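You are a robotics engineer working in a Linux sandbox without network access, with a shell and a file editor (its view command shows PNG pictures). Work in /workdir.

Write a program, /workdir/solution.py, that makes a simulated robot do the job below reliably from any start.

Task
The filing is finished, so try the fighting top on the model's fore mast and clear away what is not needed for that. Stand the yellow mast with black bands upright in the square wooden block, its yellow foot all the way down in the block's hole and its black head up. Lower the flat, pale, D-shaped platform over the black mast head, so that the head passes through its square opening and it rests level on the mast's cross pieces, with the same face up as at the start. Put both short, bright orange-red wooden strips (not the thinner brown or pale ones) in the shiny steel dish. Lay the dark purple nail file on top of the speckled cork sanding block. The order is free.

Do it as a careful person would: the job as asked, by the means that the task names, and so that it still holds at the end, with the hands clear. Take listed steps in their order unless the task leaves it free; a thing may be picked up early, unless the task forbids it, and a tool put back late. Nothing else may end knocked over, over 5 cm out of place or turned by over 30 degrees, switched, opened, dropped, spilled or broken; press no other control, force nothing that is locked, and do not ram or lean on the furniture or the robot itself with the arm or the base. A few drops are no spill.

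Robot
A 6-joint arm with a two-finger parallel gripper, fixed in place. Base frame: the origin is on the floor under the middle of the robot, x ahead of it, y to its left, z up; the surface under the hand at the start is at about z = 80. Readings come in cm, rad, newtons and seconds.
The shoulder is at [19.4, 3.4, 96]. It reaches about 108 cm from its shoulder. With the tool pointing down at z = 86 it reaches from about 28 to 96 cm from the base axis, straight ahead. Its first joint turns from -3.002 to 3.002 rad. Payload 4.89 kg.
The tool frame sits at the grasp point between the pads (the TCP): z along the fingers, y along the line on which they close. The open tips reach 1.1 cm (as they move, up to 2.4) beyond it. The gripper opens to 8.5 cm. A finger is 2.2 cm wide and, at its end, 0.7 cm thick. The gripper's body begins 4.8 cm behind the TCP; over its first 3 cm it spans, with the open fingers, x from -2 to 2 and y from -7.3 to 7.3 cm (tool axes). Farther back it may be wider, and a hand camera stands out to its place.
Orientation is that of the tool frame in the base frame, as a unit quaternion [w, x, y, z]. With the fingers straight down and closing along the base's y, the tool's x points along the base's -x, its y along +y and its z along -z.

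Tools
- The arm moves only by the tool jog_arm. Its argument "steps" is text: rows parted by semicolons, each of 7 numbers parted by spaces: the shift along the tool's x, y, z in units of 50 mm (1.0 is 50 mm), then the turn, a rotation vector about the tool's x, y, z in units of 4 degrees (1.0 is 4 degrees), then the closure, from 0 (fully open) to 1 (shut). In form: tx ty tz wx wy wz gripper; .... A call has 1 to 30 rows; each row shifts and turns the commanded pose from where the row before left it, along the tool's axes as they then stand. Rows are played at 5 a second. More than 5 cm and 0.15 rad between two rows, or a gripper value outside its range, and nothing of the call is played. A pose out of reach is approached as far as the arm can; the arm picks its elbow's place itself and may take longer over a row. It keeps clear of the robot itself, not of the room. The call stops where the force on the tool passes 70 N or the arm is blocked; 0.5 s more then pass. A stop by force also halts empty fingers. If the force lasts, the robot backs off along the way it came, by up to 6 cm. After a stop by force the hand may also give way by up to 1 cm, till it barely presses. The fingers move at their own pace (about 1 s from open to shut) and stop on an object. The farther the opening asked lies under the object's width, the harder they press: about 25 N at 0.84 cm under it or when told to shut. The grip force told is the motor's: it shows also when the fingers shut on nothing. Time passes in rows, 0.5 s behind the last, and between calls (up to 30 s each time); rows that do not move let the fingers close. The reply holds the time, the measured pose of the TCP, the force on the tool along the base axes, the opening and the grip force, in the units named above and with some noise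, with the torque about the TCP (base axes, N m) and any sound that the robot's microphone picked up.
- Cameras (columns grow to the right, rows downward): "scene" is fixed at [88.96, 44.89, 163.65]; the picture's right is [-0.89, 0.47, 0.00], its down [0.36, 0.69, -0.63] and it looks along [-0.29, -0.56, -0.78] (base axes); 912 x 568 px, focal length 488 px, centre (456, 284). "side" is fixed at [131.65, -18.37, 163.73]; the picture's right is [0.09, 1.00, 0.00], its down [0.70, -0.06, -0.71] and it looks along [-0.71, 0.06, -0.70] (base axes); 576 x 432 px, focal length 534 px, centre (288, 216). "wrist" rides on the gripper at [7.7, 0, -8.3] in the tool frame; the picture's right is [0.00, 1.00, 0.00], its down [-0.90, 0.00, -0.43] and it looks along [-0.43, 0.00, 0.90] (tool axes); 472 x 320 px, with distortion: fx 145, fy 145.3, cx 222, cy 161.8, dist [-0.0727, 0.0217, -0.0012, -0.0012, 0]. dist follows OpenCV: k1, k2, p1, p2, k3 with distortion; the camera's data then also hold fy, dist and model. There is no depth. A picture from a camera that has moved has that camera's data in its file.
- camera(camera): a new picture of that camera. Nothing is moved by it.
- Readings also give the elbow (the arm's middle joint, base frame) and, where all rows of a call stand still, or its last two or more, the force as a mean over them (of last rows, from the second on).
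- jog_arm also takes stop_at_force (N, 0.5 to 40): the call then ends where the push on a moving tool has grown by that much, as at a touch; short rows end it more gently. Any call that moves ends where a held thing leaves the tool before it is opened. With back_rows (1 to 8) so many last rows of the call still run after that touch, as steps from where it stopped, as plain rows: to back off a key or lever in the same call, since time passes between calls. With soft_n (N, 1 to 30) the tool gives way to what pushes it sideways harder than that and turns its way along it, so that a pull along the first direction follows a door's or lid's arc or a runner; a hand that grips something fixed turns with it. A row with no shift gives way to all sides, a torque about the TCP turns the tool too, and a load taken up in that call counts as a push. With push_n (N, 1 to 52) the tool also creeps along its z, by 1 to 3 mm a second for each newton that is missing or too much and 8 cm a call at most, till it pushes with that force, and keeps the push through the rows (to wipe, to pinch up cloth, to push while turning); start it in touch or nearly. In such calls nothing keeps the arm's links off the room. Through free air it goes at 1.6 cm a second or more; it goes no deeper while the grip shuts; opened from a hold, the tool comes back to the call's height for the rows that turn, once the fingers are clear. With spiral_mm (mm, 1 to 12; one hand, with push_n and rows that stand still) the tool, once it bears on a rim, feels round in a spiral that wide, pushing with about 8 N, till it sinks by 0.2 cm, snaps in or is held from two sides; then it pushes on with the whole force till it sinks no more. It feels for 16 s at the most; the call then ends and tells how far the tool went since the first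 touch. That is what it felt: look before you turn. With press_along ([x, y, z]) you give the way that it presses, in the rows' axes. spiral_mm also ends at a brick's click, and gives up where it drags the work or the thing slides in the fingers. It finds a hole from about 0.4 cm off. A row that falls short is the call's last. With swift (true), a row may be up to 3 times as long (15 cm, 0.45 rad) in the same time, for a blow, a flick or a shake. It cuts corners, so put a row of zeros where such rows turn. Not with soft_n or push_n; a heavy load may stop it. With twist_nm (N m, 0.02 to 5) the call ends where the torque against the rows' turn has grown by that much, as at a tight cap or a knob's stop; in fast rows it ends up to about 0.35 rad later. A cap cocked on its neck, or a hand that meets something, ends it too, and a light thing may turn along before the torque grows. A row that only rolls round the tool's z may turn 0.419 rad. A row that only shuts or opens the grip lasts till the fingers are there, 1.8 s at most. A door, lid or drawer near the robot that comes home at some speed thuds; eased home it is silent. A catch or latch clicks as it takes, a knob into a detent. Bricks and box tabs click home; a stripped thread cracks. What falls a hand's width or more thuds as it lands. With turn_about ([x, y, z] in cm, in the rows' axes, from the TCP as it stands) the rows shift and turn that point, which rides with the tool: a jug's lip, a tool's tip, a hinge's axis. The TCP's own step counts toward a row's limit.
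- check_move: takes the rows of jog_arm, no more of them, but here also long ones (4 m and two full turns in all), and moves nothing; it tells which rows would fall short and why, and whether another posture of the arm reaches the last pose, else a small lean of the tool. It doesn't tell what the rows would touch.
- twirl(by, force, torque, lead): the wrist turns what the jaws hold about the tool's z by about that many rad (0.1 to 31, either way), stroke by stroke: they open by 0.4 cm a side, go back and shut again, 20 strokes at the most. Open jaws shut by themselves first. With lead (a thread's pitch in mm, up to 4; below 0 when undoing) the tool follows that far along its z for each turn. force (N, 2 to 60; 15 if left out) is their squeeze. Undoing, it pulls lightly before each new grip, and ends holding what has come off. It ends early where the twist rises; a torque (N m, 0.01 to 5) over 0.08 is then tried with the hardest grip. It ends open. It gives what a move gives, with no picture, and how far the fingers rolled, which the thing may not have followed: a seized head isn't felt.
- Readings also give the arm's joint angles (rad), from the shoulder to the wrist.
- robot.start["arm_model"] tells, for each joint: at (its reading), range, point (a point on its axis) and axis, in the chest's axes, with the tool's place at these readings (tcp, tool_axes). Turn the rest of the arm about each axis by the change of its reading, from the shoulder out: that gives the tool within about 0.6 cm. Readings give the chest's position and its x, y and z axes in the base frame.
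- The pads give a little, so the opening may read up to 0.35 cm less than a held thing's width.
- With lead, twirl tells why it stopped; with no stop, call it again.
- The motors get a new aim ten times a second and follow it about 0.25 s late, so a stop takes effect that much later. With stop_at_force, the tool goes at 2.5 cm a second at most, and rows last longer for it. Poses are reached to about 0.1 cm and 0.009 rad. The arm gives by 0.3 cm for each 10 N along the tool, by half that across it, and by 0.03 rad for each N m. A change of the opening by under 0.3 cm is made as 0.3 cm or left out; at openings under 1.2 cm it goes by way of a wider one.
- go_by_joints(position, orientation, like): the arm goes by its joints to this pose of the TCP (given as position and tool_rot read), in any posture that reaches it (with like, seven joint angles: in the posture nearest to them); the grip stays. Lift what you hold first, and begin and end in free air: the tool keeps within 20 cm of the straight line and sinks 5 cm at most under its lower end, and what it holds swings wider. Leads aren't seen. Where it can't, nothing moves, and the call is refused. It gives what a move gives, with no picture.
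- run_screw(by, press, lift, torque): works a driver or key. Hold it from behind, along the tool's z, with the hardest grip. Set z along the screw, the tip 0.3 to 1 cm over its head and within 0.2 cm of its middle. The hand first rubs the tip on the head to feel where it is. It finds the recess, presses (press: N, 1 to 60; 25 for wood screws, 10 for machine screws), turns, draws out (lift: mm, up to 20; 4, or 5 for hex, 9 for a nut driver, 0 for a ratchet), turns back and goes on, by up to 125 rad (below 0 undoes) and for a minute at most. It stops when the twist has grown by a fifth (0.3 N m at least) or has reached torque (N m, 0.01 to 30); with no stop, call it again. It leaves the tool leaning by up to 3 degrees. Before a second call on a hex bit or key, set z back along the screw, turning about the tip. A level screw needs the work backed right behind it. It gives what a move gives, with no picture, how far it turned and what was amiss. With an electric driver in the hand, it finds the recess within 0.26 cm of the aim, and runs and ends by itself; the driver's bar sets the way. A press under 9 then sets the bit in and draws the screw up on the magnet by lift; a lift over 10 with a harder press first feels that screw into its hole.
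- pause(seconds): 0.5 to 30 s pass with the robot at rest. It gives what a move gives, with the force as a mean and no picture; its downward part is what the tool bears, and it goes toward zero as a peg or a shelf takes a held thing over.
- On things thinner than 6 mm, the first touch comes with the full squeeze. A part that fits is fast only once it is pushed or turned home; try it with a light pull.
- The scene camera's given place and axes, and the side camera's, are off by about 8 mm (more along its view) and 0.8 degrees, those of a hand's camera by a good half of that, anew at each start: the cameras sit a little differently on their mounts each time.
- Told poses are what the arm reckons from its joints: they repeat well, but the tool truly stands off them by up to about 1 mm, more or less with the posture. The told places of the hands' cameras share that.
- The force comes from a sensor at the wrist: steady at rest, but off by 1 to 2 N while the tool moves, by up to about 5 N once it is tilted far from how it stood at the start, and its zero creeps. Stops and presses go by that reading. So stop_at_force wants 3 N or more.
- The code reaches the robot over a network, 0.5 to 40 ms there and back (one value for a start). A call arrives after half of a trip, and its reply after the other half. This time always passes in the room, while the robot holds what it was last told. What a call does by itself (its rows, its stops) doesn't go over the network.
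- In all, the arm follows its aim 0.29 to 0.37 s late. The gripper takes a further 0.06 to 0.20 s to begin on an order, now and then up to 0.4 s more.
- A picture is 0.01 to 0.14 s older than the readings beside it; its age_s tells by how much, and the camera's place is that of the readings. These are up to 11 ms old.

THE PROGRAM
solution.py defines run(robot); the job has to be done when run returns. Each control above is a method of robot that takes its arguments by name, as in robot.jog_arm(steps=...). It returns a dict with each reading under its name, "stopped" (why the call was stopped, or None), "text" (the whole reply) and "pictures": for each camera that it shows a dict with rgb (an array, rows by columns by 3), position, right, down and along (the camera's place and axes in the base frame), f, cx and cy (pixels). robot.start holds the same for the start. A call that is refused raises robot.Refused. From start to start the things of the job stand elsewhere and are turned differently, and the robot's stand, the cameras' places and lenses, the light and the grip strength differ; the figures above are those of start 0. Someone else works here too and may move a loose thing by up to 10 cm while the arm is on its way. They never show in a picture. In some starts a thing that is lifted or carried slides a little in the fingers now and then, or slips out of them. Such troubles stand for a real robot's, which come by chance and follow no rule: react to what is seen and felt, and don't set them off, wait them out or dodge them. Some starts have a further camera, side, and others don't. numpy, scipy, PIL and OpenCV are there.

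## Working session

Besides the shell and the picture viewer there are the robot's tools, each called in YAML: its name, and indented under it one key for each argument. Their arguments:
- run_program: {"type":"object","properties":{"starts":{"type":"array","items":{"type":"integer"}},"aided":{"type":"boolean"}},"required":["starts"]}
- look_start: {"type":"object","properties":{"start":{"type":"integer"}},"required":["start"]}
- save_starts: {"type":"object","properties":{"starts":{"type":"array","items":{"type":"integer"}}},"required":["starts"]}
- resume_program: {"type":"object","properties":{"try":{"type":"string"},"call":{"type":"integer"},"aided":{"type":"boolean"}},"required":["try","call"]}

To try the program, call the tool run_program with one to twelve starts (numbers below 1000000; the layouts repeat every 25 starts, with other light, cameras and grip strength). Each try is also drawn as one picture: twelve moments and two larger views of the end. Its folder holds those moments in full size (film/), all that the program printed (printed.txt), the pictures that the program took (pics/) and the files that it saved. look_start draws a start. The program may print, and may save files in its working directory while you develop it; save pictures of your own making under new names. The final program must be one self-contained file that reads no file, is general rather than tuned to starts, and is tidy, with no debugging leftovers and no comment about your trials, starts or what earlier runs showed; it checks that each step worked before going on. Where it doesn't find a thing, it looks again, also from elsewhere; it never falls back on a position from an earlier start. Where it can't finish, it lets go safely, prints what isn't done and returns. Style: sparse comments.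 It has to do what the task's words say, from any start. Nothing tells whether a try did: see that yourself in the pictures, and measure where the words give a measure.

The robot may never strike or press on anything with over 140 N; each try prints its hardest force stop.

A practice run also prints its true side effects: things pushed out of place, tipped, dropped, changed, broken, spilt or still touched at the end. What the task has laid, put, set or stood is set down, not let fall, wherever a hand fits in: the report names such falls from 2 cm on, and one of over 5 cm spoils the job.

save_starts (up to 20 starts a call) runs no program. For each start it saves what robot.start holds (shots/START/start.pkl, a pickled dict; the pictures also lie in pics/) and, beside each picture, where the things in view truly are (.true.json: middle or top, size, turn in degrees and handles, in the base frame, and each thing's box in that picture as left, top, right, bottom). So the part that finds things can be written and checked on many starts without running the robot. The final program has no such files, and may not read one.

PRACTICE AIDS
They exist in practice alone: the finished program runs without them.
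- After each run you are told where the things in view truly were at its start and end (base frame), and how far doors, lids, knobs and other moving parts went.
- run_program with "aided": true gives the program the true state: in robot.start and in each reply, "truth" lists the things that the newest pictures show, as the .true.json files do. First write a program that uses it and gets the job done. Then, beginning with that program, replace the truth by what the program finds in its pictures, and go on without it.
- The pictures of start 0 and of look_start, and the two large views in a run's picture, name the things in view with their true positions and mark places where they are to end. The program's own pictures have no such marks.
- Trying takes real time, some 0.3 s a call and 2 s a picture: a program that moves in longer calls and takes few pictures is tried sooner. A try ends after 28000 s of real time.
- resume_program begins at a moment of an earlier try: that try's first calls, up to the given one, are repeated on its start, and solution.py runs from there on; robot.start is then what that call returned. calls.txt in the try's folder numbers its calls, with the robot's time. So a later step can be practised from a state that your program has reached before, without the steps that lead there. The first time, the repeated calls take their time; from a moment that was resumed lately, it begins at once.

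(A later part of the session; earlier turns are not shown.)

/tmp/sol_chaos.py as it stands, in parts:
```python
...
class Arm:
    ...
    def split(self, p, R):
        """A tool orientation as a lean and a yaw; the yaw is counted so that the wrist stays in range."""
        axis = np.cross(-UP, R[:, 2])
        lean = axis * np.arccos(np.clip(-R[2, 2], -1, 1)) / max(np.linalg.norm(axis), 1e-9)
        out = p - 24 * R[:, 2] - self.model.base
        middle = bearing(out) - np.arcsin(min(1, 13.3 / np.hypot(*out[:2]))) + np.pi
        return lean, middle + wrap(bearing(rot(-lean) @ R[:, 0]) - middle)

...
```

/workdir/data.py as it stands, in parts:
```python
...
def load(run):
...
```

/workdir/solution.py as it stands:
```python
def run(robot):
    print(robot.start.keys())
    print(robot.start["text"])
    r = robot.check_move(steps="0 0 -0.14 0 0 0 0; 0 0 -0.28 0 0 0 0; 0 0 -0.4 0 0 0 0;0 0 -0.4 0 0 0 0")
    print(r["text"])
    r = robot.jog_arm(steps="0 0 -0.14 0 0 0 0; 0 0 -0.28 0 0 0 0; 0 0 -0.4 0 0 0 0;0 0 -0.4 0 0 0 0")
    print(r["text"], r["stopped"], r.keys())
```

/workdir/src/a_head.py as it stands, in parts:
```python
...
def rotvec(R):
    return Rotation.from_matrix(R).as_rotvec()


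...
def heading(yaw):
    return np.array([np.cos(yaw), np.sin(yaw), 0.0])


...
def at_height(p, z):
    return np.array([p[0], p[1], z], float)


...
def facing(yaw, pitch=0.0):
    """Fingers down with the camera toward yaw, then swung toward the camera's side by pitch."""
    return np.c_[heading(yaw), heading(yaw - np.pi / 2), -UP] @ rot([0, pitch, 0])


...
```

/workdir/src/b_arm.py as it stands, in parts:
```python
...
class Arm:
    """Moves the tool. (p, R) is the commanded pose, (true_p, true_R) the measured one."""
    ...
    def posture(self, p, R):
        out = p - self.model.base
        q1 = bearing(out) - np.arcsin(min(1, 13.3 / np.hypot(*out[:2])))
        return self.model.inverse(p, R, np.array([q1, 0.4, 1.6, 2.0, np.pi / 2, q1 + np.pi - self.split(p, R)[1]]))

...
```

```bash
cd /workdir && python3 -W ignore - <<'E'
import pickle,glob
for f in sorted(glob.glob('runs/*/log.pkl')):
    try: L=pickle.load(open(f,'rb'))
    except Exception as e: continue
    for i,l in enumerate(L):
        try: t=l[3]['text']
        except Exception: continue
        for line in t.split('\n'):
            if line.split(':')[0] not in ('time_s','position','tool_rot','contact_force','ft_torque','grip_width','grasp_force','joint angles','elbow','chest position','chest axes',"joints allow a turn about the tool's z of") and 'as was asked' not in line:
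                print(f.split('/')[1],i,l[3]['position'],l[3]['joint angles'],line[:150])
E
```

```text
002_start0 5 [65.98, -30.02, 96.04] [-0.665, 0.461, 0.0, 1.471, 1.939, 1.573, -0.658] mean force: [0.26, -0.5, -0.01]
002_start0 6 [65.98, -30.02, 96.04] [-0.665, 0.461, 0.0, 1.471, 1.939, 1.573, -0.658] mean force: [0.27, -0.5, 0.01]
002_start0 7 [65.97, -30.02, 96.04] [-0.665, 0.461, 0.0, 1.471, 1.939, 1.573, -0.658] mean force: [0.29, -0.48, 0.01]
002_start0 8 [65.97, -30.02, 96.04] [-0.665, 0.461, 0.0, 1.471, 1.939, 1.573, -0.658] mean force: [0.25, -0.49, 0.0]
003_start0 6 [68.54, 2.13, 82.55] [-0.002, 0.81, 0.0, 1.272, 1.543, 2.049, 2.485] mean force: [0.2, 0.97, 4.14]
003_start0 10 [51.15, -19.08, 93.01] [-1.058, 0.098, 0.0, 2.185, 2.014, 0.819, 1.19] heard: thud
003_start0 10 [51.15, -19.08, 93.01] [-1.058, 0.098, 0.0, 2.185, 2.014, 0.819, 1.19] stopped in row 4: the held thing left the tool; the commanded pose is now the measured one
003_start0 11 [41.53, -29.59, 84.01] [-1.344, 0.302, 0.0, 2.173, 1.997, 0.927, 0.845] stops so far: 1, the hardest at 93 N
003_start0 11 [41.53, -29.59, 84.01] [-1.344, 0.302, 0.0, 2.173, 1.997, 0.927, 0.845] stopped in row 7: the force on the tool passed its limit at 93 N (the readings are from after the stop); the commanded pose is now the measured one
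003_start0 12 [40.11, -31.56, 83.77] [-1.384, 0.318, 0.0, 2.15, 1.976, 0.941, 0.808] stops so far: 2, the hardest at 104 N
003_start0 13 [39.76, -32.46, 82.54] [-1.393, 0.346, 0.0, 2.154, 2.03, 0.949, 0.808] stops so far: 3, the hardest at 104 N
003_start0 14 [39.94, -32.75, 82.5] [-1.388, 0.342, 0.0, 2.157, 2.059, 0.955, 0.827] stops so far: 5, the hardest at 104 N
003_start0 15 [40.13, -32.94, 82.5] [-1.384, 0.347, 0.0, 2.15, 2.059, 0.955, 0.833] stops so far: 7, the hardest at 104 N
003_start0 16 [40.24, -33.18, 82.51] [-1.381, 0.351, 0.0, 2.145, 2.065, 0.956, 0.84] stops so far: 9, the hardest at 104 N
003_start0 17 [40.38, -33.34, 82.51] [-1.379, 0.353, 0.0, 2.14, 2.065, 0.956, 0.843] stops so far: 11, the hardest at 104 N
003_start0 18 [40.42, -33.54, 82.49] [-1.375, 0.356, 0.0, 2.133, 2.066, 0.96, 0.852] stops so far: 13, the hardest at 104 N
003_start0 19 [40.5, -33.71, 82.51] [-1.374, 0.356, 0.0, 2.129, 2.07, 0.963, 0.859] stops so far: 15, the hardest at 104 N
003_start0 20 [40.64, -33.9, 82.51] [-1.372, 0.36, 0.0, 2.126, 2.075, 0.963, 0.866] stops so far: 17, the hardest at 104 N
003_start0 21 [40.79, -34.23, 82.5] [-1.368, 0.363, 0.0, 2.119, 2.08, 0.963, 0.88] stops so far: 19, the hardest at 104 N
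003_start0 22 [41.34, -34.71, 82.51] [-1.363, 0.377, 0.0, 2.101, 2.079, 0.955, 0.897] mean force: [-0.47, 0.51, 8.13]
003_start0 22 [41.34, -34.71, 82.51] [-1.363, 0.377, 0.0, 2.101, 2.079, 0.955, 0.897] the tool went since the first touch: [0.43, -0.32, -0.01]
003_start0 22 [41.34, -34.71, 82.51] [-1.363, 0.377, 0.0, 2.101, 2.079, 0.955, 0.897] stops so far: 21, the hardest at 104 N
003_start0 23 [41.33, -34.72, 82.51] [-1.363, 0.379, 0.0, 2.101, 2.077, 0.951, 0.895] stops so far: 21, the hardest at 104 N
003_start0 24 [45.46, -30.96, 83.04] [-1.257, 0.353, 0.0, 2.145, 2.176, 0.925, 1.021] stops so far: 21, the hardest at 104 N
003_start0 25 [55.81, -21.28, 83.01] [-0.97, 0.393, 0.0, 2.176, 2.477, 0.866, 1.381] stops so far: 21, the hardest at 104 N
003_start0 26 [43.84, -25.58, 121.3] [-0.852, -0.124, 0.0, 1.518, 1.429, 1.644, -0.028] stops so far: 21, the hardest at 104 N
003_start0 27 [43.56, -26.14, 113.37] [-0.864, -0.134, 0.0, 1.731, 1.628, 1.644, -0.042] stops so far: 21, the hardest at 104 N
003_start0 28 [40.76, -23.03, 113.25] [-0.867, -0.237, 0.0, 1.815, 1.613, 1.644, -0.045] stops so far: 21, the hardest at 104 N
003_start0 29 [48.42, -31.33, 113.55] [-0.859, 0.035, 0.0, 1.564, 1.632, 1.646, -0.035] stops so far: 21, the hardest at 104 N
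004_start0 6 [66.37, -0.09, 82.7] [-0.49, 0.501, 0.0, 2.143, 2.882, 0.904, 1.946] mean force: [0.12, 0.5, 0.57]
004_start0 22 [44.27, -27.03, 92.01] [-0.548, 0.274, 0.0, 1.998, 2.021, 2.325, 1.915] mean force: [-0.28, 0.57, 8.54]
004_start0 22 [44.27, -27.03, 92.01] [-0.548, 0.274, 0.0, 1.998, 2.021, 2.325, 1.915] the tool went since the first touch: [0.55, 0.14, -0.36]
005_start0 6 [66.35, -0.17, 82.68] [-0.492, 0.501, 0.0, 2.145, 2.882, 0.904, 1.943] mean force: [0.17, 0.48, 0.52]
005_start0 14 [41.38, -29.28, 92.72] [-1.344, 0.127, 0.0, 2.091, 1.733, 0.927, -2.292] mean force: [0.73, 0.45, 0.35]
005_start0 16 [41.4, -29.29, 92.72] [-1.344, 0.127, 0.0, 2.091, 1.733, 0.927, -2.292] mean force: [0.54, 0.61, 0.06]
005_start0 18 [41.36, -29.37, 92.72] [-1.346, 0.129, 0.0, 2.089, 1.731, 0.929, -2.293] mean force: [0.25, 0.14, 0.18]
005_start0 20 [41.38, -29.26, 92.73] [-1.344, 0.127, 0.0, 2.091, 1.733, 0.927, -2.292] mean force: [0.28, 0.04, 0.12]
005_start0 22 [41.48, -29.32, 92.73] [-1.342, 0.129, 0.0, 2.089, 1.735, 0.927, -2.29] mean force: [0.22, 0.08, -0.02]
005_start0 24 [41.52, -29.22, 92.76] [-1.342, 0.127, 0.0, 2.091, 1.735, 0.927, -2.288] mean force: [0.39, 0.32, -0.03]
005_start0 26 [41.33, -29.35, 92.71] [-1.346, 0.127, 0.0, 2.089, 1.731, 0.929, -2.293] mean force: [0.55, 0.45, 0.0]
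005_start0 28 [41.29, -29.2, 92.72] [-1.346, 0.126, 0.0, 2.093, 1.731, 0.929, -2.293] mean force: [0.53, 0.13, -0.06]
005_start0 30 [41.48, -29.32, 92.72] [-1.344, 0.129, 0.0, 2.089, 1.735, 0.927, -2.29] mean force: [0.37, 0.06, 0.13]
005_start0 32 [41.4, -29.25, 92.81] [-1.344, 0.126, 0.0, 2.091, 1.731, 0.927, -2.292] mean force: [0.53, 0.47, 0.12]
005_start0 34 [41.44, -29.37, 92.72] [-1.344, 0.129, 0.0, 2.087, 1.733, 0.927, -2.292] mean force: [0.37, 0.13, -0.24]
005_start0 36 [41.51, -29.29, 92.69] [-1.342, 0.129, 0.0, 2.091, 1.735, 0.927, -2.29] mean force: [0.51, 0.35, 0.16]
005_start0 38 [41.37, -29.33, 92.72] [-1.346, 0.127, 0.0, 2.091, 1.733, 0.929, -2.293] mean force: [0.2, 0.05, -0.15]
005_start0 40 [41.55, -29.32, 92.28] [-1.344, 0.138, 0.0, 2.096, 1.747, 0.923, -2.29] mean force: [0.04, 0.3, 5.74]
005_start0 40 [41.55, -29.32, 92.28] [-1.344, 0.138, 0.0, 2.096, 1.747, 0.923, -2.29] the tool went since the first touch: [-0.1, -0.07, -0.13]
006_start1 9 [77.47, -44.51, 82.74] [-0.716, 1.002, 0.0, 0.88, 1.881, 1.574, 1.026] mean force: [0.1, 0.15, 0.53]
006_start1 12 [15.04, -41.74, 92.93] [-1.676, -0.056, 0.0, 2.203, 2.149, 1.573, -0.117] mean force: [0.67, 0.29, -0.15]
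006_start1 13 [16.31, -41.63, 92.43] [-1.644, -0.044, 0.0, 2.206, 2.166, 1.573, -0.086] mean force: [0.12, 0.22, 0.16]
006_start1 14 [16.31, -41.63, 92.43] [-1.644, -0.044, 0.0, 2.206, 2.166, 1.573, -0.086] mean force: [0.12, 0.22, 0.16]
006_start1 17 [79.83, -34.14, 82.72] [-0.599, 0.923, 0.0, 1.033, 1.957, 1.571, 0.419] mean force: [0.07, 0.03, 0.51]
006_start1 20 [15.12, -41.65, 93.1] [-1.674, -0.063, 0.0, 2.203, 2.147, 1.573, -0.113] mean force: [0.18, 0.17, 0.02]
006_start1 21 [13.88, -41.63, 92.41] [-1.705, -0.058, 0.0, 2.22, 2.166, 1.573, -0.145] mean force: [0.28, 0.31, -0.26]
006_start1 25 [81.78, -26.1, 82.77] [-0.497, 0.894, 0.0, 1.086, 1.977, 1.576, 0.499] mean force: [0.15, 0.39, 0.41]
006_start1 28 [80.85, 8.31, 92.41] [-0.068, 0.684, 0.0, 1.208, 1.894, 1.571, 1.07] mean force: [0.07, 0.01, 0.34]
006_start1 32 [61.91, -4.81, 94.85] [-0.326, 0.232, 0.0, 1.826, 2.059, 1.573, 0.461] mean force: [-0.18, 0.36, -0.05]
006_start1 35 [66.6, -0.08, 82.73] [-0.485, 0.503, 0.0, 2.138, 2.883, 0.913, 1.955] mean force: [0.53, 1.62, 0.8]
006_start1 37 [43.22, -27.47, 96.42] [-1.292, 0.056, 0.0, 2.063, 1.676, 0.911, -2.227] mean force: [0.45, 1.65, 0.86]
006_start1 38 [43.22, -27.47, 96.42] [-1.292, 0.056, 0.0, 2.063, 1.676, 0.911, -2.227] mean force: [0.45, 1.65, 0.86]
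006_start1 48 [76.26, -27.13, 82.3] [-0.548, 0.785, 0.0, 1.309, 2.1, 1.567, 0.171] mean force: [0.16, 0.16, 0.29]
006_start1 55 [42.36, -28.01, 116.05] [-0.953, -0.126, 0.0, 1.644, 1.522, 1.569, -0.169] mean force: [0.15, 0.29, 0.08]
006_start7 9 [53.45, -48.85, 82.75] [-0.995, 0.635, 0.0, 1.571, 2.206, 1.576, 1.415] mean force: [-0.15, 0.03, 0.69]
006_start7 12 [15.15, -45.54, 93.08] [-1.667, 0.035, 0.0, 2.108, 2.143, 1.569, -0.089] mean force: [-0.03, -0.07, 0.17]
006_start7 13 [16.33, -45.51, 92.44] [-1.641, 0.049, 0.0, 2.112, 2.162, 1.569, -0.072] mean force: [-0.18, 0.24, -0.53]
006_start7 14 [16.33, -45.51, 92.44] [-1.641, 0.049, 0.0, 2.112, 2.162, 1.569, -0.072] mean force: [-0.18, 0.24, -0.53]
006_start7 17 [70.14, -50.61, 82.73] [-0.833, 0.934, 0.0, 1.011, 1.943, 1.574, -1.264] mean force: [0.16, 0.09, 0.12]
006_start7 20 [15.15, -45.44, 93.03] [-1.667, 0.033, 0.0, 2.11, 2.143, 1.569, -0.089] mean force: [0.25, 0.46, -0.5]
006_start7 21 [13.95, -45.45, 92.43] [-1.693, 0.037, 0.0, 2.126, 2.162, 1.569, -0.117] mean force: [-0.33, 0.07, -0.53]
006_start7 25 [81.56, -26.0, 82.78] [-0.499, 0.887, 0.0, 1.1, 1.984, 1.571, 0.496] mean force: [-0.18, 0.31, -0.15]
006_start7 28 [74.45, 13.44, 92.45] [0.0, 0.559, 0.0, 1.415, 1.969, 1.569, -0.295] mean force: [-0.4, 0.11, -0.42]
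006_start7 33 [80.85, -45.42, 82.3] [-0.698, 1.121, 0.0, 0.654, 1.77, 1.573, 0.0] mean force: [-0.03, 0.63, 0.14]
006_start7 36 [61.74, -4.75, 94.81] [-0.326, 0.229, 0.0, 1.831, 2.063, 1.573, 0.461] mean force: [0.28, 0.17, -0.25]
006_start7 39 [66.45, -0.07, 82.76] [-0.487, 0.499, 0.0, 2.14, 2.878, 0.911, 1.95] mean force: [1.38, 0.23, 0.09]
006_start7 41 [43.14, -27.44, 96.41] [-1.297, 0.058, 0.0, 2.063, 1.667, 0.908, -2.238] mean force: [1.55, -0.1, -0.16]
006_start7 42 [43.14, -27.44, 96.41] [-1.297, 0.058, 0.0, 2.063, 1.667, 0.908, -2.238] mean force: [1.55, -0.1, -0.16]
008_start2 12 [80.79, -37.94, 82.73] [-0.63, 0.99, 0.0, 0.902, 1.894, 1.567, -0.525] mean force: [0.18, 0.01, 0.51]
008_start2 15 [25.79, -48.87, 93.03] [-1.445, 0.18, 0.0, 1.944, 2.126, 1.567, -0.061] mean force: [0.32, 0.13, 0.1]
008_start2 16 [26.98, -48.63, 92.43] [-1.421, 0.192, 0.0, 1.946, 2.14, 1.567, -0.037] mean force: [-0.2, 0.01, -0.33]
008_start2 17 [26.98, -48.63, 92.43] [-1.421, 0.192, 0.0, 1.946, 2.14, 1.567, -0.037] mean force: [-0.2, 0.01, -0.33]
008_start2 20 [84.39, -41.13, 82.77] [-0.635, 1.155, 0.0, 0.574, 1.726, 1.571, -1.121] mean force: [-0.07, -0.08, 0.24]
008_start2 23 [25.76, -48.88, 92.85] [-1.443, 0.182, 0.0, 1.948, 2.133, 1.571, -0.058] mean force: [-0.03, -0.44, -0.02]
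008_start2 24 [24.57, -49.07, 92.45] [-1.468, 0.182, 0.0, 1.96, 2.145, 1.571, -0.08] mean force: [0.38, 0.27, -0.19]
008_start2 28 [81.68, -26.09, 82.8] [-0.501, 0.89, 0.0, 1.096, 1.986, 1.569, 0.497] mean force: [0.07, -0.51, 0.09]
008_start2 31 [82.84, 6.13, 92.51] [-0.094, 0.728, 0.0, 1.127, 1.857, 1.573, 0.223] mean force: [0.07, -0.55, 0.38]
008_start2 35 [61.78, -4.74, 94.73] [-0.328, 0.23, 0.0, 1.831, 2.061, 1.569, 0.459] mean force: [-0.14, -0.6, -0.16]
008_start2 38 [66.56, -0.09, 82.61] [-0.489, 0.506, 0.0, 2.142, 2.892, 0.906, 1.951] mean force: [2.0, -1.92, 2.0]
008_start2 40 [43.21, -27.43, 96.15] [-1.295, 0.061, 0.0, 2.068, 1.676, 0.904, -2.238] mean force: [2.51, -1.82, 1.57]
008_start2 41 [43.21, -27.43, 96.15] [-1.295, 0.061, 0.0, 2.068, 1.676, 0.904, -2.238] mean force: [2.51, -1.82, 1.57]
008_start2 52 [76.27, -27.01, 82.36] [-0.548, 0.785, 0.0, 1.307, 2.093, 1.564, 0.171] mean force: [0.11, -0.8, 0.09]
008_start2 53 [76.26, -27.0, 85.39] [-0.548, 0.75, 0.0, 1.285, 2.035, 1.564, 0.171] stopped in row 2: the held thing left the tool; the commanded pose is now the measured one
008_start2 54 [76.26, -27.0, 85.39] [-0.548, 0.75, 0.0, 1.285, 2.035, 1.564, 0.171] stopped in row 2: the held thing left the tool; the commanded pose is now the measured one
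008_start2 59 [76.05, -27.09, 82.32] [-0.55, 0.784, 0.0, 1.311, 2.091, 1.567, 0.166] mean force: [0.47, -0.76, -0.09]
008_start2 61 [59.98, -30.03, 104.32] [-0.728, 0.284, 0.0, 1.501, 1.787, 1.567, 0.028] heard: thud
008_start2 61 [59.98, -30.03, 104.32] [-0.728, 0.284, 0.0, 1.501, 1.787, 1.567, 0.028] stopped in row 10: the held thing left the tool; the commanded pose is now the measured one
008_start2 62 [59.98, -30.03, 104.32] [-0.728, 0.284, 0.0, 1.501, 1.787, 1.567, 0.028] heard: thud
008_start2 62 [59.98, -30.03, 104.32] [-0.728, 0.284, 0.0, 1.501, 1.787, 1.567, 0.028] stopped in row 10: the held thing left the tool; the commanded pose is now the measured one
008_start2 67 [64.54, -30.36, 85.85] [-0.686, 0.546, 0.0, 1.632, 2.187, 1.566, -0.009] hardest press of base, trunk or arm so far: 64 N
008_start2 68 [64.54, -30.36, 85.85] [-0.686, 0.546, 0.0, 1.632, 2.187, 1.566, -0.009] hardest press of base, trunk or arm so far: 64 N
008_start2 69 [42.28, -28.35, 114.63] [-0.967, -0.127, 0.0, 1.682, 1.562, 1.557, -0.183] hardest press of base, trunk or arm so far: 64 N
008_start2 70 [46.66, -32.41, 114.94] [-0.934, 0.023, 0.0, 1.532, 1.559, 1.571, -0.15] hardest press of base, trunk or arm so far: 64 N
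008_start2 71 [63.32, -31.14, 90.44] [-0.702, 0.48, 0.0, 1.597, 2.077, 1.58, 0.031] hardest press of base, trunk or arm so far: 64 N
008_start2 72 [63.33, -31.17, 84.39] [-0.702, 0.559, 0.0, 1.653, 2.211, 1.58, 0.031] hardest press of base, trunk or arm so far: 64 N
008_start2 73 [63.46, -31.46, 82.15] [-0.705, 0.592, 0.0, 1.67, 2.271, 1.574, 0.03] the forearm leant on something, up to 56 N
008_start2 73 [63.46, -31.46, 82.15] [-0.705, 0.592, 0.0, 1.67, 2.271, 1.574, 0.03] hardest press of base, trunk or arm so far: 64 N
008_start2 73 [63.46, -31.46, 82.15] [-0.705, 0.592, 0.0, 1.67, 2.271, 1.574, 0.03] stops so far: 1
008_start2 73 [63.46, -31.46, 82.15] [-0.705, 0.592, 0.0, 1.67, 2.271, 1.574, 0.03] stopped in row 9: the arm was blocked; the commanded pose is now the measured one
008_start2 74 [63.46, -31.46, 82.15] [-0.705, 0.592, 0.0, 1.67, 2.271, 1.574, 0.03] the forearm leant on something, up to 56 N
008_start2 74 [63.46, -31.46, 82.15] [-0.705, 0.592, 0.0, 1.67, 2.271, 1.574, 0.03] hardest press of base, trunk or arm so far: 64 N
008_start2 74 [63.46, -31.46, 82.15] [-0.705, 0.592, 0.0, 1.67, 2.271, 1.574, 0.03] stops so far: 1
008_start2 74 [63.46, -31.46, 82.15] [-0.705, 0.592, 0.0, 1.67, 2.271, 1.574, 0.03] stopped in row 9: the arm was blocked; the commanded pose is now the measured one
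008_start3 12 [59.41, -57.37, 82.83] [-0.991, 0.848, 0.0, 1.173, 2.025, 1.574, 1.468] mean force: [0.1, 0.04, 0.4]
008_start3 15 [18.54, -59.17, 93.0] [-1.587, 0.349, 0.0, 1.721, 2.072, 1.569, -0.026] mean force: [0.26, -0.05, 0.16]
008_start3 16 [19.73, -59.11, 92.49] [-1.566, 0.358, 0.0, 1.721, 2.08, 1.569, -0.005] mean force: [0.26, -0.03, -0.47]
008_start3 17 [19.73, -59.11, 92.49] [-1.566, 0.358, 0.0, 1.721, 2.08, 1.569, -0.005] mean force: [0.26, -0.03, -0.47]
008_start3 20 [71.91, -52.58, 82.87] [-0.833, 1.005, 0.0, 0.869, 1.873, 1.573, 1.405] mean force: [0.07, 0.03, 0.35]
008_start3 23 [18.51, -59.17, 92.97] [-1.587, 0.349, 0.0, 1.723, 2.073, 1.567, -0.023] mean force: [0.39, 0.02, 0.03]
008_start3 24 [17.32, -59.21, 92.5] [-1.607, 0.349, 0.0, 1.737, 2.087, 1.567, -0.044] mean force: [-0.05, 0.25, -0.33]
008_start3 44 [61.71, -11.96, 94.74] [-0.449, 0.253, 0.0, 1.799, 2.054, 1.573, 0.335] mean force: [0.02, -0.03, -0.09]
008_start3 47 [66.42, -7.33, 82.65] [-0.613, 0.506, 0.0, 2.086, 2.737, 0.885, 1.794] mean force: [-0.6, -0.19, 0.51]
008_start3 49 [43.13, -34.6, 96.39] [-1.335, 0.197, 0.0, 1.895, 1.616, 0.923, -2.281] mean force: [-0.45, -0.16, -0.81]
< truncated lines 123-571 >
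...[4.64, -43.59, 97.73] [-1.915, -0.096, 0.0, 2.1, 2.002, 1.569, -1.168] stops so far: 1, the hardest at 110 N
017_start2 161 [4.59, -43.5, 97.8] [-1.916, -0.101, 0.0, 2.1, 1.998, 1.569, -1.169] out of reach, approached as far as the arm can: row 1 (row 1: the arm would meet the robot's body; short by 1.2 cm and 0.0 rad)
017_start2 161 [4.59, -43.5, 97.8] [-1.916, -0.101, 0.0, 2.1, 1.998, 1.569, -1.169] stops so far: 1, the hardest at 110 N
017_start2 162 [4.59, -43.5, 97.8] [-1.916, -0.101, 0.0, 2.1, 1.998, 1.569, -1.169] out of reach, approached as far as the arm can: row 1 (row 1: the arm would meet the robot's body; short by 0.9 cm and 0.0 rad)
017_start2 162 [4.59, -43.5, 97.8] [-1.916, -0.101, 0.0, 2.1, 1.998, 1.569, -1.169] stops so far: 1, the hardest at 110 N
017_start2 163 [4.6, -43.5, 97.8] [-1.916, -0.101, 0.0, 2.1, 1.998, 1.569, -1.169] out of reach, approached as far as the arm can: row 1 (row 1: the arm would meet the robot's body; short by 1.3 cm and 0.0 rad)
017_start2 163 [4.6, -43.5, 97.8] [-1.916, -0.101, 0.0, 2.1, 1.998, 1.569, -1.169] stops so far: 1, the hardest at 110 N
017_start2 164 [4.6, -43.5, 97.8] [-1.916, -0.101, 0.0, 2.1, 1.998, 1.569, -1.169] out of reach, approached as far as the arm can: row 1 (row 1: the arm would meet the robot's body; short by 0.9 cm and 0.0 rad)
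017_start2 164 [4.6, -43.5, 97.8] [-1.916, -0.101, 0.0, 2.1, 1.998, 1.569, -1.169] stops so far: 1, the hardest at 110 N
017_start2 165 [4.6, -43.5, 97.8] [-1.916, -0.101, 0.0, 2.1, 1.998, 1.569, -1.169] out of reach, approached as far as the arm can: row 1 (row 1: the arm would meet the robot's body; short by 1.3 cm and 0.0 rad)
017_start2 165 [4.6, -43.5, 97.8] [-1.916, -0.101, 0.0, 2.1, 1.998, 1.569, -1.169] stops so far: 1, the hardest at 110 N
017_start2 166 [4.6, -43.5, 97.8] [-1.916, -0.101, 0.0, 2.1, 1.998, 1.569, -1.169] out of reach, approached as far as the arm can: row 1 (row 1: the arm would meet the robot's body; short by 0.3 cm and 0.0 rad)
017_start2 166 [4.6, -43.5, 97.8] [-1.916, -0.101, 0.0, 2.1, 1.998, 1.569, -1.169] stops so far: 1, the hardest at 110 N
017_start2 167 [4.69, -43.47, 97.83] [-1.915, -0.101, 0.0, 2.1, 1.998, 1.569, -1.168] out of reach, approached as far as the arm can: row 1 (row 1: the arm would meet the robot's body; short by 1.3 cm and 0.0 rad)
017_start2 167 [4.69, -43.47, 97.83] [-1.915, -0.101, 0.0, 2.1, 1.998, 1.569, -1.168] stops so far: 1, the hardest at 110 N
017_start2 168 [4.94, -43.64, 96.62] [-1.908, -0.082, 0.0, 2.117, 2.033, 1.569, -1.159] stops so far: 1, the hardest at 110 N
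017_start2 169 [36.32, -44.49, 102.25] [-1.182, 0.248, 0.0, 1.56, 1.574, 1.665, -0.367] stops so far: 1, the hardest at 110 N
017_start2 170 [65.95, -49.26, 98.23] [-0.86, 0.709, 0.0, 1.012, 1.721, 1.573, -0.058] stops so far: 1, the hardest at 110 N
017_start2 171 [86.52, -33.74, 98.21] [-0.55, 1.086, 0.0, 0.316, 1.403, 1.573, 0.253] stops so far: 1, the hardest at 110 N
017_start2 172 [60.94, -6.33, 91.99] [-0.36, 0.25, 0.0, 1.888, 2.142, 1.573, 0.36] stops so far: 1, the hardest at 110 N
017_start2 173 [68.36, -28.12, 92.37] [-0.62, 0.529, 0.0, 1.464, 1.99, 1.573, -1.208] stops so far: 1, the hardest at 110 N
017_start2 174 [66.91, -1.96, 92.0] [-0.253, 0.37, 0.0, 1.719, 2.091, 1.574, -0.302] stops so far: 1, the hardest at 110 N
017_start2 175 [55.28, -13.41, 92.07] [-0.529, 0.159, 0.0, 1.998, 2.154, 1.573, 0.124] stops so far: 1, the hardest at 110 N
017_start2 176 [54.91, -38.33, 92.16] [-0.881, 0.393, 0.0, 1.682, 2.079, 1.574, -0.932] stops so far: 1, the hardest at 110 N
017_start2 177 [62.29, 5.46, 92.03] [-0.141, 0.278, 0.0, 1.845, 2.119, 1.573, 0.014] stops so far: 1, the hardest at 110 N
017_start2 178 [73.68, -16.79, 92.07] [-0.435, 0.56, 0.0, 1.424, 1.983, 1.578, -0.963] stops so far: 1, the hardest at 110 N
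017_start2 179 [73.71, 8.76, 91.96] [-0.068, 0.531, 0.0, 1.473, 2.0, 1.571, -0.068] stops so far: 1, the hardest at 110 N
017_start2 180 [92.64, 15.32, 95.13] [0.023, 1.105, 0.0, 0.358, 1.464, 1.571, 0.826] stops so far: 1, the hardest at 110 N
017_start2 181 [76.07, -0.64, 95.17] [-0.202, 0.539, 0.0, 1.374, 1.913, 1.569, 0.6] stops so far: 1, the hardest at 110 N
017_start2 182 [59.52, -16.56, 95.17] [-0.543, 0.227, 0.0, 1.822, 2.051, 1.569, 0.26] stops so far: 1, the hardest at 110 N
017_start2 183 [26.44, -48.5, 95.36] [-1.429, 0.15, 0.0, 1.913, 2.061, 1.571, -0.627] mean force: [0.71, -0.63, -0.43]
017_start2 183 [26.44, -48.5, 95.36] [-1.429, 0.15, 0.0, 1.913, 2.061, 1.571, -0.627] stops so far: 1, the hardest at 110 N
017_start2 184 [58.98, -47.66, 94.28] [-0.922, 0.574, 0.0, 1.34, 1.915, 1.571, -0.119] stops so far: 1, the hardest at 110 N
017_start2 185 [74.86, -32.42, 94.24] [-0.618, 0.691, 0.0, 1.145, 1.838, 1.571, 0.185] stops so far: 1, the hardest at 110 N
017_start2 186 [90.66, -17.12, 94.19] [-0.356, 1.016, 0.0, 0.555, 1.573, 1.571, 0.447] stops so far: 1, the hardest at 110 N
017_start2 187 [89.78, -25.99, 94.23] [-0.454, 1.084, 0.0, 0.422, 1.508, 1.569, 0.349] stops so far: 1, the hardest at 110 N
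017_start2 188 [81.25, -41.99, 102.24] [-0.665, 1.063, 0.0, 0.257, 1.319, 1.569, 0.138] stops so far: 1, the hardest at 110 N
017_start2 189 [68.92, -58.29, 102.26] [-0.904, 1.031, 0.0, 0.318, 1.349, 1.569, -0.101] stops so far: 1, the hardest at 110 N
017_start2 190 [28.93, -67.75, 95.0] [-1.237, 0.562, 0.0, 1.604, 2.532, 2.183, -2.154] stops so far: 1, the hardest at 110 N
017_start2 191 [23.48, -27.28, 92.07] [-1.428, -0.347, 0.0, 2.445, 2.101, 1.571, -0.595] stops so far: 1, the hardest at 110 N
017_start2 192 [54.67, -25.79, 98.03] [-0.717, 0.36, 0.0, 1.511, 1.527, 1.604, -0.084] stops so far: 1, the hardest at 110 N
017_start2 193 [5.67, -44.28, 92.13] [-1.885, -0.003, 0.0, 2.176, 2.175, 1.571, -1.105] stops so far: 1, the hardest at 110 N
017_start2 194 [31.0, -37.54, 92.17] [-1.286, 0.016, 0.0, 2.154, 2.171, 1.569, 0.033] stops so far: 1, the hardest at 110 N
017_start2 195 [15.3, -56.66, 92.23] [-1.642, 0.291, 0.0, 1.824, 2.121, 1.573, -0.874] stops so far: 1, the hardest at 110 N
017_start2 196 [41.52, -9.33, 92.09] [-0.628, -0.206, 0.0, 2.351, 2.145, 1.573, 0.185] stops so far: 1, the hardest at 110 N
017_start2 197 [66.97, -3.53, 92.0] [-0.278, 0.374, 0.0, 1.714, 2.087, 1.574, 1.068] stops so far: 1, the hardest at 110 N
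017_start2 198 [53.99, -24.97, 91.46] [-0.719, 0.394, 0.0, 1.642, 1.689, 1.595, -0.072] stops so far: 1, the hardest at 110 N
017_start2 199 [45.5, -30.91, 116.76] [-0.934, -0.021, 0.0, 1.529, 1.513, 1.574, -0.269] stops so far: 1, the hardest at 110 N
017_start2 200 [45.51, -30.91, 116.76] [-0.932, -0.021, 0.0, 1.529, 1.513, 1.574, -0.269] mean force: [0.76, -0.59, -0.74]
017_start2 200 [45.51, -30.91, 116.76] [-0.932, -0.021, 0.0, 1.529, 1.513, 1.574, -0.269] stops so far: 1, the hardest at 110 N
017_start2 201 [24.06, -49.25, 93.91] [-1.477, 0.162, 0.0, 1.941, 2.107, 1.573, -0.258] stops so far: 1, the hardest at 110 N
017_start2 202 [82.86, 5.47, 93.84] [-0.101, 0.719, 0.0, 1.108, 1.827, 1.576, -1.363] stops so far: 1, the hardest at 110 N
017_start2 203 [82.32, 6.18, 94.03] [-0.096, 0.705, 0.0, 1.126, 1.829, 1.567, -1.358] stops so far: 1, the hardest at 110 N
017_start2 204 [25.92, -67.61, 100.82] [-1.477, 0.511, 0.0, 1.265, 1.777, 1.569, -1.491] stops so far: 1, the hardest at 110 N
017_start2 205 [86.74, 7.08, 102.29] [-0.126, 1.004, 0.0, 0.34, 1.148, 1.414, 0.66] stops so far: 1, the hardest at 110 N
017_start2 206 [62.17, -19.32, 102.27] [-0.583, 0.367, 0.0, 1.4, 1.522, 1.513, 0.213] stops so far: 1, the hardest at 110 N
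017_start2 207 [36.18, -44.22, 102.19] [-1.183, 0.241, 0.0, 1.569, 1.578, 1.66, -0.37] stops so far: 1, the hardest at 110 N
017_start2 208 [65.88, -49.03, 98.17] [-0.859, 0.703, 0.0, 1.021, 1.726, 1.574, -0.056] stops so far: 1, the hardest at 110 N
017_start2 209 [86.43, -33.49, 98.21] [-0.548, 1.073, 0.0, 0.34, 1.414, 1.574, 0.255] stops so far: 1, the hardest at 110 N
017_start2 210 [51.62, -35.04, 96.67] [-0.84, 0.654, 0.0, 1.126, 1.087, 1.688, -0.147] stops so far: 1, the hardest at 110 N
017_start2 211 [30.49, -72.73, 100.8] [-1.421, 0.675, 0.0, 1.0, 1.676, 1.571, -1.192] stops so far: 1, the hardest at 110 N
017_start2 212 [92.68, 15.51, 95.3] [0.026, 1.114, 0.0, 0.337, 1.45, 1.574, 0.829] stops so far: 1, the hardest at 110 N
017_start2 213 [76.03, -0.47, 95.22] [-0.197, 0.538, 0.0, 1.372, 1.911, 1.574, 0.606] stops so far: 1, the hardest at 110 N
017_start2 214 [59.48, -16.4, 95.19] [-0.538, 0.225, 0.0, 1.824, 2.051, 1.573, 0.265] stops so far: 1, the hardest at 110 N
017_start2 215 [26.28, -48.19, 95.15] [-1.431, 0.145, 0.0, 1.922, 2.065, 1.573, -0.628] mean force: [0.68, -0.65, -0.82]
017_start2 215 [26.28, -48.19, 95.15] [-1.431, 0.145, 0.0, 1.922, 2.065, 1.573, -0.628] stops so far: 1, the hardest at 110 N
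017_start2 216 [58.89, -47.44, 94.12] [-0.922, 0.572, 0.0, 1.347, 1.915, 1.571, -0.119] stops so far: 1, the hardest at 110 N
017_start2 217 [74.76, -32.23, 94.13] [-0.616, 0.689, 0.0, 1.15, 1.836, 1.569, 0.187] stops so far: 1, the hardest at 110 N
017_start2 218 [90.62, -16.99, 94.24] [-0.354, 1.016, 0.0, 0.555, 1.567, 1.567, 0.449] stops so far: 1, the hardest at 110 N
017_start2 219 [89.75, -25.83, 94.14] [-0.454, 1.082, 0.0, 0.428, 1.506, 1.567, 0.349] stops so far: 1, the hardest at 110 N
017_start2 220 [81.09, -41.83, 102.19] [-0.665, 1.049, 0.0, 0.284, 1.332, 1.569, 0.138] stops so far: 1, the hardest at 110 N
017_start2 221 [68.74, -58.11, 102.13] [-0.904, 1.018, 0.0, 0.349, 1.361, 1.569, -0.101] stops so far: 1, the hardest at 110 N
017_start2 222 [82.41, 6.25, 93.95] [-0.093, 0.709, 0.0, 1.122, 1.829, 1.574, -1.344] stops so far: 1, the hardest at 110 N
017_start2 223 [26.43, -71.13, 100.74] [-1.471, 0.602, 0.0, 1.124, 1.724, 1.574, -0.531] stops so far: 1, the hardest at 110 N
017_start2 224 [4.17, -43.81, 97.8] [-1.922, -0.091, 0.0, 2.091, 2.0, 1.574, -1.061] out of reach, approached as far as the arm can: row 12 (row 12: the arm would meet the robot's body; short by 1.3 cm and 0.0 rad)
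017_start2 224 [4.17, -43.81, 97.8] [-1.922, -0.091, 0.0, 2.091, 2.0, 1.574, -1.061] stops so far: 1, the hardest at 110 N
017_start2 225 [4.3, -43.77, 97.78] [-1.918, -0.091, 0.0, 2.091, 1.998, 1.574, -1.058] out of reach, approached as far as the arm can: row 1 (row 1: the arm would meet the robot's body; short by 1.2 cm and 0.0 rad)
017_start2 225 [4.3, -43.77, 97.78] [-1.918, -0.091, 0.0, 2.091, 1.998, 1.574, -1.058] stops so far: 1, the hardest at 110 N
017_start2 226 [82.62, 5.82, 94.03] [-0.099, 0.709, 0.0, 1.121, 1.834, 1.569, -1.368] stops so far: 2, the hardest at 121 N
017_start2 227 [82.27, 6.11, 94.05] [-0.096, 0.7, 0.0, 1.136, 1.84, 1.569, -1.356] stops so far: 2, the hardest at 121 N
017_start2 228 [26.57, -71.44, 100.8] [-1.471, 0.613, 0.0, 1.105, 1.714, 1.574, -0.532] stops so far: 2, the hardest at 121 N
017_start2 229 [86.8, 6.99, 102.42] [-0.127, 1.016, 0.0, 0.314, 1.131, 1.414, 0.661] stops so far: 2, the hardest at 121 N
017_start2 230 [62.32, -19.46, 102.3] [-0.583, 0.372, 0.0, 1.389, 1.515, 1.515, 0.215] stops so far: 2, the hardest at 121 N
017_start2 231 [36.35, -44.41, 102.23] [-1.182, 0.248, 0.0, 1.56, 1.571, 1.66, -0.367] stops so far: 2, the hardest at 121 N
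017_start2 232 [66.01, -49.22, 98.22] [-0.86, 0.71, 0.0, 1.007, 1.714, 1.569, -0.056] stops so far: 2, the hardest at 121 N
017_start2 233 [86.56, -33.56, 98.22] [-0.55, 1.091, 0.0, 0.304, 1.393, 1.569, 0.255] stops so far: 2, the hardest at 121 N
017_start2 234 [51.6, -35.17, 96.7] [-0.841, 0.653, 0.0, 1.126, 1.089, 1.689, -0.147] stops so far: 2, the hardest at 121 N
017_start2 235 [30.36, -73.05, 100.84] [-1.424, 0.684, 0.0, 0.984, 1.667, 1.569, -0.998] stops so far: 2, the hardest at 121 N
017_start2 236 [92.69, 15.47, 95.44] [0.023, 1.115, 0.0, 0.328, 1.442, 1.567, 0.829] stops so far: 2, the hardest at 121 N
017_start2 237 [76.15, -0.57, 95.36] [-0.202, 0.541, 0.0, 1.365, 1.902, 1.567, 0.606] stops so far: 2, the hardest at 121 N
017_start2 238 [59.57, -16.56, 95.32] [-0.543, 0.229, 0.0, 1.815, 2.04, 1.567, 0.264] stops so far: 2, the hardest at 121 N
017_start2 239 [26.42, -48.4, 95.19] [-1.428, 0.15, 0.0, 1.913, 2.061, 1.573, -0.621] mean force: [0.99, -0.87, -0.5]
017_start2 239 [26.42, -48.4, 95.19] [-1.428, 0.15, 0.0, 1.913, 2.061, 1.573, -0.621] stops so far: 2, the hardest at 121 N
017_start2 240 [59.01, -47.58, 94.21] [-0.922, 0.576, 0.0, 1.337, 1.909, 1.571, -0.115] stops so far: 2, the hardest at 121 N
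017_start2 241 [74.83, -32.34, 94.23] [-0.616, 0.693, 0.0, 1.143, 1.831, 1.569, 0.188] stops so far: 2, the hardest at 121 N
017_start2 242 [90.71, -17.1, 94.31] [-0.356, 1.021, 0.0, 0.541, 1.559, 1.567, 0.45] stops so far: 2, the hardest at 121 N
017_start2 243 [89.81, -25.91, 94.26] [-0.454, 1.089, 0.0, 0.41, 1.496, 1.567, 0.353] stops so far: 2, the hardest at 121 N
017_start2 244 [81.23, -41.93, 102.24] [-0.665, 1.072, 0.0, 0.239, 1.306, 1.569, 0.141] stops so far: 2, the hardest at 121 N
017_start2 245 [68.93, -58.23, 102.14] [-0.904, 1.037, 0.0, 0.311, 1.342, 1.571, -0.098] stops so far: 2, the hardest at 121 N
017_start2 246 [82.55, 6.16, 94.0] [-0.094, 0.712, 0.0, 1.114, 1.824, 1.573, -1.354] stops so far: 2, the hardest at 121 N
017_start2 247 [26.01, -68.26, 100.79] [-1.477, 0.529, 0.0, 1.239, 1.766, 1.566, -1.412] stops so far: 2, the hardest at 121 N
017_start2 248 [8.3, -40.0, 97.9] [-1.855, -0.19, 0.0, 2.169, 1.974, 1.569, -0.998] out of reach, approached as far as the arm can: row 11 (row 11: the arm would meet the robot's body; short by 1.3 cm and 0.035 rad)
017_start2 248 [8.3, -40.0, 97.9] [-1.855, -0.19, 0.0, 2.169, 1.974, 1.569, -0.998] stops so far: 2, the hardest at 121 N
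017_start2 249 [11.87, -34.85, 93.92] [-1.792, -0.283, 0.0, 2.351, 2.073, 1.573, -0.946] stops so far: 2, the hardest at 121 N
017_start2 250 [45.46, -30.8, 116.63] [-0.932, -0.019, 0.0, 1.529, 1.508, 1.574, -0.269] stops so far: 2, the hardest at 121 N
017_start2 251 [45.45, -30.81, 116.63] [-0.934, -0.019, 0.0, 1.529, 1.508, 1.573, -0.269] mean force: [0.39, -0.52, -1.06]
017_start2 251 [45.45, -30.81, 116.63] [-0.934, -0.019, 0.0, 1.529, 1.508, 1.573, -0.269] stops so far: 2, the hardest at 121 N
017_start4 58 [42.18, -27.08, 116.93] [-0.942, -0.136, 0.0, 1.627, 1.485, 1.574, -0.293] mean force: [0.55, -1.08, -0.87]
017_start4 62 [42.11, -27.1, 116.87] [-0.944, -0.136, 0.0, 1.63, 1.485, 1.571, -0.302] mean force: [0.68, -0.37, -0.95]
017_start8 108 [27.16, -47.94, 95.38] [-1.414, 0.145, 0.0, 1.916, 2.059, 1.573, -0.614] mean force: [1.05, 1.56, -0.1]
017_start8 131 [26.77, -47.45, 95.32] [-1.421, 0.129, 0.0, 1.936, 2.066, 1.569, -0.613] mean force: [0.63, 0.63, -0.19]
017_start8 153 [26.95, -47.65, 95.32] [-1.415, 0.138, 0.0, 1.925, 2.061, 1.574, -0.611] mean force: [0.65, 0.18, -0.11]
017_start8 165 [46.0, -32.4, 116.89] [-0.944, 0.016, 0.0, 1.489, 1.501, 1.571, -0.264] mean force: [0.52, 0.9, 0.11]
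```

View /workdir/start0/pics/000_side.png

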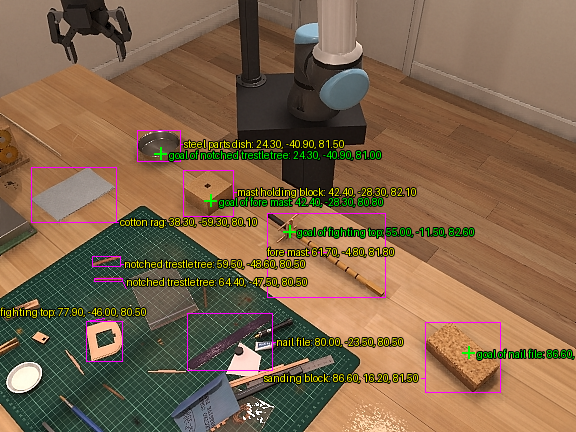

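```bash
cd /workdir && cat src/a_head.py src/b_arm.py > solution.py && cat >> solution.py <<'E'

import pickle
def run(robot):
    arm=Arm(robot); out=[]
    def test(p,R):
        row=np.r_[arm.R.T@(p-arm.p)/5,np.degrees(rotvec(arm.R.T@R))/4,0]
        t=robot.check_move(steps=" ".join(f"{v:.5f}" for v in row))["text"]
        return t
    first=True
    for z in (83,92,100,112):
        for r in (32,40,48,58,70):
            lo,hi=-1.3,-2.9
            for _ in range(7):
                a=(lo+hi)/2; p=at_height(arm.model.base+r*heading(a),z); R=facing(a+np.pi)
                t=test(p,R); bad='short' in t and 'body' in t
                if first and bad: print(t); first=False
                out.append((p,R,arm.posture(p,R),bad,t))
                if bad: hi=a
                else: lo=a
            p=at_height(arm.model.base+r*heading(lo),z); q=arm.posture(p,facing(lo+np.pi))
            print(z,r,round(lo,2),p.round(1),None if q is None else q.round(2)[:3])
    pickle.dump((out,arm.model.__dict__),open('body.pkl','wb'))
E
```

```text
(no output)
```

run_program:
  starts: [2]
  aided: true

```text
start 2: the program ran to its end; ended at 3 s after 140 calls; force stops 0; side effects: none; picture: runs/018_start2/film.png
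truly, at the start (base frame, cm): fore mast middle [61.7, -4.8, 81.8], turned 45.0 degrees; mast block socket top [42.4, -28.3, 80.8], turned -135.0 degrees; fighting top middle [76.2, -27.1, 80.5], turned -131.0 degrees; mast crosstrees top [55.0, -11.5, 82.6], turned 45.0 degrees; notched trestletree middle [80.8, -37.9, 80.5], turned -6.0 degrees; parts dish top [25.8, -48.9, 81.0], turned 42.0 degrees; notched trestletree middle [84.4, -41.1, 80.5], turned 28.0 degrees; nail file middle [80.0, -23.5, 80.5], turned -57.0 degrees; sanding block middle [82.7, 6.2, 81.5], turned 162.0 degrees; pin vice middle [78.6, -16.3, 81.0], turned -67.0 degrees; mast holding block middle [42.4, -28.3, 82.1], turned -135.0 degrees; walnut batten middle [69.2, -28.5, 80.4], turned -174.0 degrees; glue tube cap middle [81.8, -15.2, 81.0], turned 174.0 degrees; glue tube middle [81.6, -17.1, 80.7], turned 174.0 degrees; black bottle cap middle [82.3, -22.2, 80.7], turned -135.0 degrees; marker cap middle [87.1, -12.6, 80.7], turned 111.0 degrees
truly, at the end (base frame, cm): fore mast middle [61.7, -4.8, 81.8], turned 45.0 degrees; mast block socket top [42.4, -28.3, 80.8], turned -135.0 degrees; fighting top middle [76.2, -27.1, 80.5], turned -131.0 degrees; mast crosstrees top [55.0, -11.5, 82.6], turned 45.0 degrees; notched trestletree middle [80.8, -37.9, 80.5], turned -6.0 degrees; parts dish top [25.8, -48.9, 81.0], turned 42.0 degrees; notched trestletree middle [84.4, -41.1, 80.5], turned 28.0 degrees; nail file middle [80.0, -23.5, 80.5], turned -57.0 degrees; sanding block middle [82.7, 6.2, 81.5], turned 162.0 degrees; pin vice middle [78.6, -16.3, 81.0], turned -67.0 degrees; mast holding block middle [42.4, -28.3, 82.1], turned -135.0 degrees; walnut batten middle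 [69.2, -28.5, 80.4], turned -174.0 degrees; glue tube cap middle [81.8, -15.2, 81.0], turned 174.0 degrees; glue tube middle [81.6, -17.1, 80.7], turned 174.0 degrees; black bottle cap middle [82.3, -22.2, 80.7], turned -135.0 degrees; marker cap middle [87.1, -12.6, 80.7], turned 111.0 degrees
would fall short: row 1 (row 1: the arm would meet the robot's body; short by 8.5 cm and 0.244 rad; no clear posture reaches the last pose from here; it does with the tool turned by [0.14, -0.506, 0.0] rad about the base axes)
83 32 -1.48 [  9.1 -31.9  83. ] [-1.91 -0.12  2.6 ]
83 40 -1.52 [  7.8 -40.   83. ] [-1.87  0.09  2.4 ]
83 48 -1.71 [ -0.8 -47.5  83. ] [-2.    0.26  2.18]
83 58 -1.68 [ -0.  -57.7  83. ] [-1.91  0.44  1.9 ]
83 70 -1.8 [ -9.9 -68.2  83. ] [-1.99  0.67  1.5 ]
92 32 -1.48 [  9.1 -31.9  92. ] [-1.91 -0.36  2.45]
92 40 -1.51 [  8.3 -39.9  92. ] [-1.85 -0.11  2.28]
92 48 -1.71 [ -0.8 -47.5  92. ] [-2.    0.09  2.08]
92 58 -1.68 [ -0.  -57.7  92. ] [-1.91  0.31  1.81]
92 70 -1.76 [ -7.3 -68.7  92. ] [-1.96  0.57  1.42]
100 32 -1.48 [  9.1 -31.9 100. ] [-1.91 -0.46  2.29]
100 40 -1.5 [  8.8 -39.9 100. ] [-1.84 -0.22  2.13]
100 48 -1.7 [ -0.2 -47.6 100. ] [-1.98 -0.01  1.95]
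100 58 -1.75 [ -4.3 -57.1 100. ] [-1.98  0.23  1.69]
100 70 -1.74 [ -5.6 -69.  100. ] [-1.93  0.5   1.3 ]
112 32 -1.48 [  9.1 -31.9 112. ] [-1.91 -0.49  1.99]
112 40 -1.5 [  8.8 -39.9 112. ] [-1.84 -0.27  1.86]
112 48 -1.7 [ -0.2 -47.6 112. ] [-1.98 -0.07  1.7 ]
112 58 -1.76 [ -5.1 -56.9 112. ] [-2.    0.17  1.44]
112 70 -1.73 [ -4.8 -69.2 112. ] [-1.92  0.48  1.03]
```

```bash
cd /workdir && python3 -W ignore - <<'E'
import pickle,numpy as np,re
out,m=pickle.load(open('runs/018_start2/body.pkl','rb'))
rows=[]
for p,R,q,bad,t in out:
    if q is not None and -2.1<q[0]<-1.75: rows.append((round(q[1],1),round(q[0],2),round(q[2],1),'B' if bad else ('ok' if 'fall short' not in t or 'no row' in t or 'none' in t else t[:60])))
import itertools
for k,g in itertools.groupby(sorted(rows),key=lambda r:r[0]): print(k,' '.join(f'{r[1]}{r[3]}' for r in g))
print({re.sub(r'[-\d.]+','#',t)[:140] for *_,t in out})
print(m['points'],m['limits'])
E
```

```text
-0.5 -1.93B -1.93B -1.92B -1.92B -1.91ok -1.91ok -1.88ok -1.88ok -1.83ok -1.83ok
-0.4 -1.93B -1.92B -1.91ok -1.88ok -1.83ok
-0.3 -2.04B -1.94B -1.89B -1.87B -1.85B -1.84ok
-0.2 -2.04B -1.94B -1.89B -1.87B -1.85B -1.84ok
-0.1 -2.08B -2.04B -2.03B -2.01B -2.0B -1.98ok -1.94B -1.93B -1.92B -1.91ok -1.89B -1.88ok -1.87B -1.85ok -1.84ok -1.83ok
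-0.0 -2.08B -2.03B -2.01B -2.0B -1.98ok
0.1 -2.08B -2.04B -2.03B -2.01B -2.0ok -1.98ok -1.94B -1.89B -1.88B -1.87ok -1.84ok
0.2 -2.03B -2.03B -2.01B -2.01B -2.0ok -2.0B -1.98ok -1.98ok -1.93ok -1.93ok
0.3 -2.08B -2.03B -2.01B -2.0ok -1.98ok -1.93B -1.92B -1.91ok -1.88ok -1.83ok
0.4 -1.93B -1.92B -1.91ok -1.88ok -1.83ok
0.5 -2.09B -2.09B -1.99B -1.99B -1.94B -1.94B -1.93B -1.93ok -1.92ok -1.92ok -1.89ok -1.89ok
0.6 -2.09B -1.99B -1.97B -1.96ok -1.94ok -1.89ok
0.7 -2.09B -2.04B -2.02B -2.01B -1.99ok -1.89ok
{"would fall short: row # (row #: the arm would meet the robot's body; short by # cm and # rad; another posture of the arm reaches the last po", 'every row is in reach', "would fall short: row # (row #: the arm would meet the robot's body; short by # cm and # rad; no clear posture reaches the last pose from he"}
[[ 6.0000e+00  0.0000e+00  9.6010e+01]
 [ 1.1300e+01  1.2740e+01  9.6010e+01]
 [ 8.0000e+00 -7.0000e-02  1.3847e+02]
 [ 4.2640e+01 -1.4480e+01  1.2711e+02]
 [ 4.7520e+01 -2.7500e+00  1.2711e+02]
 [ 5.6760e+01 -6.5900e+00  1.1712e+02]] [[-2.96706  2.96706]
 [-1.65806  1.95477]
 [ 0.03491  2.86234]
 [-1.15192  4.76475]
 [-2.96706  2.96706]
 [-3.05433  3.05433]]
```

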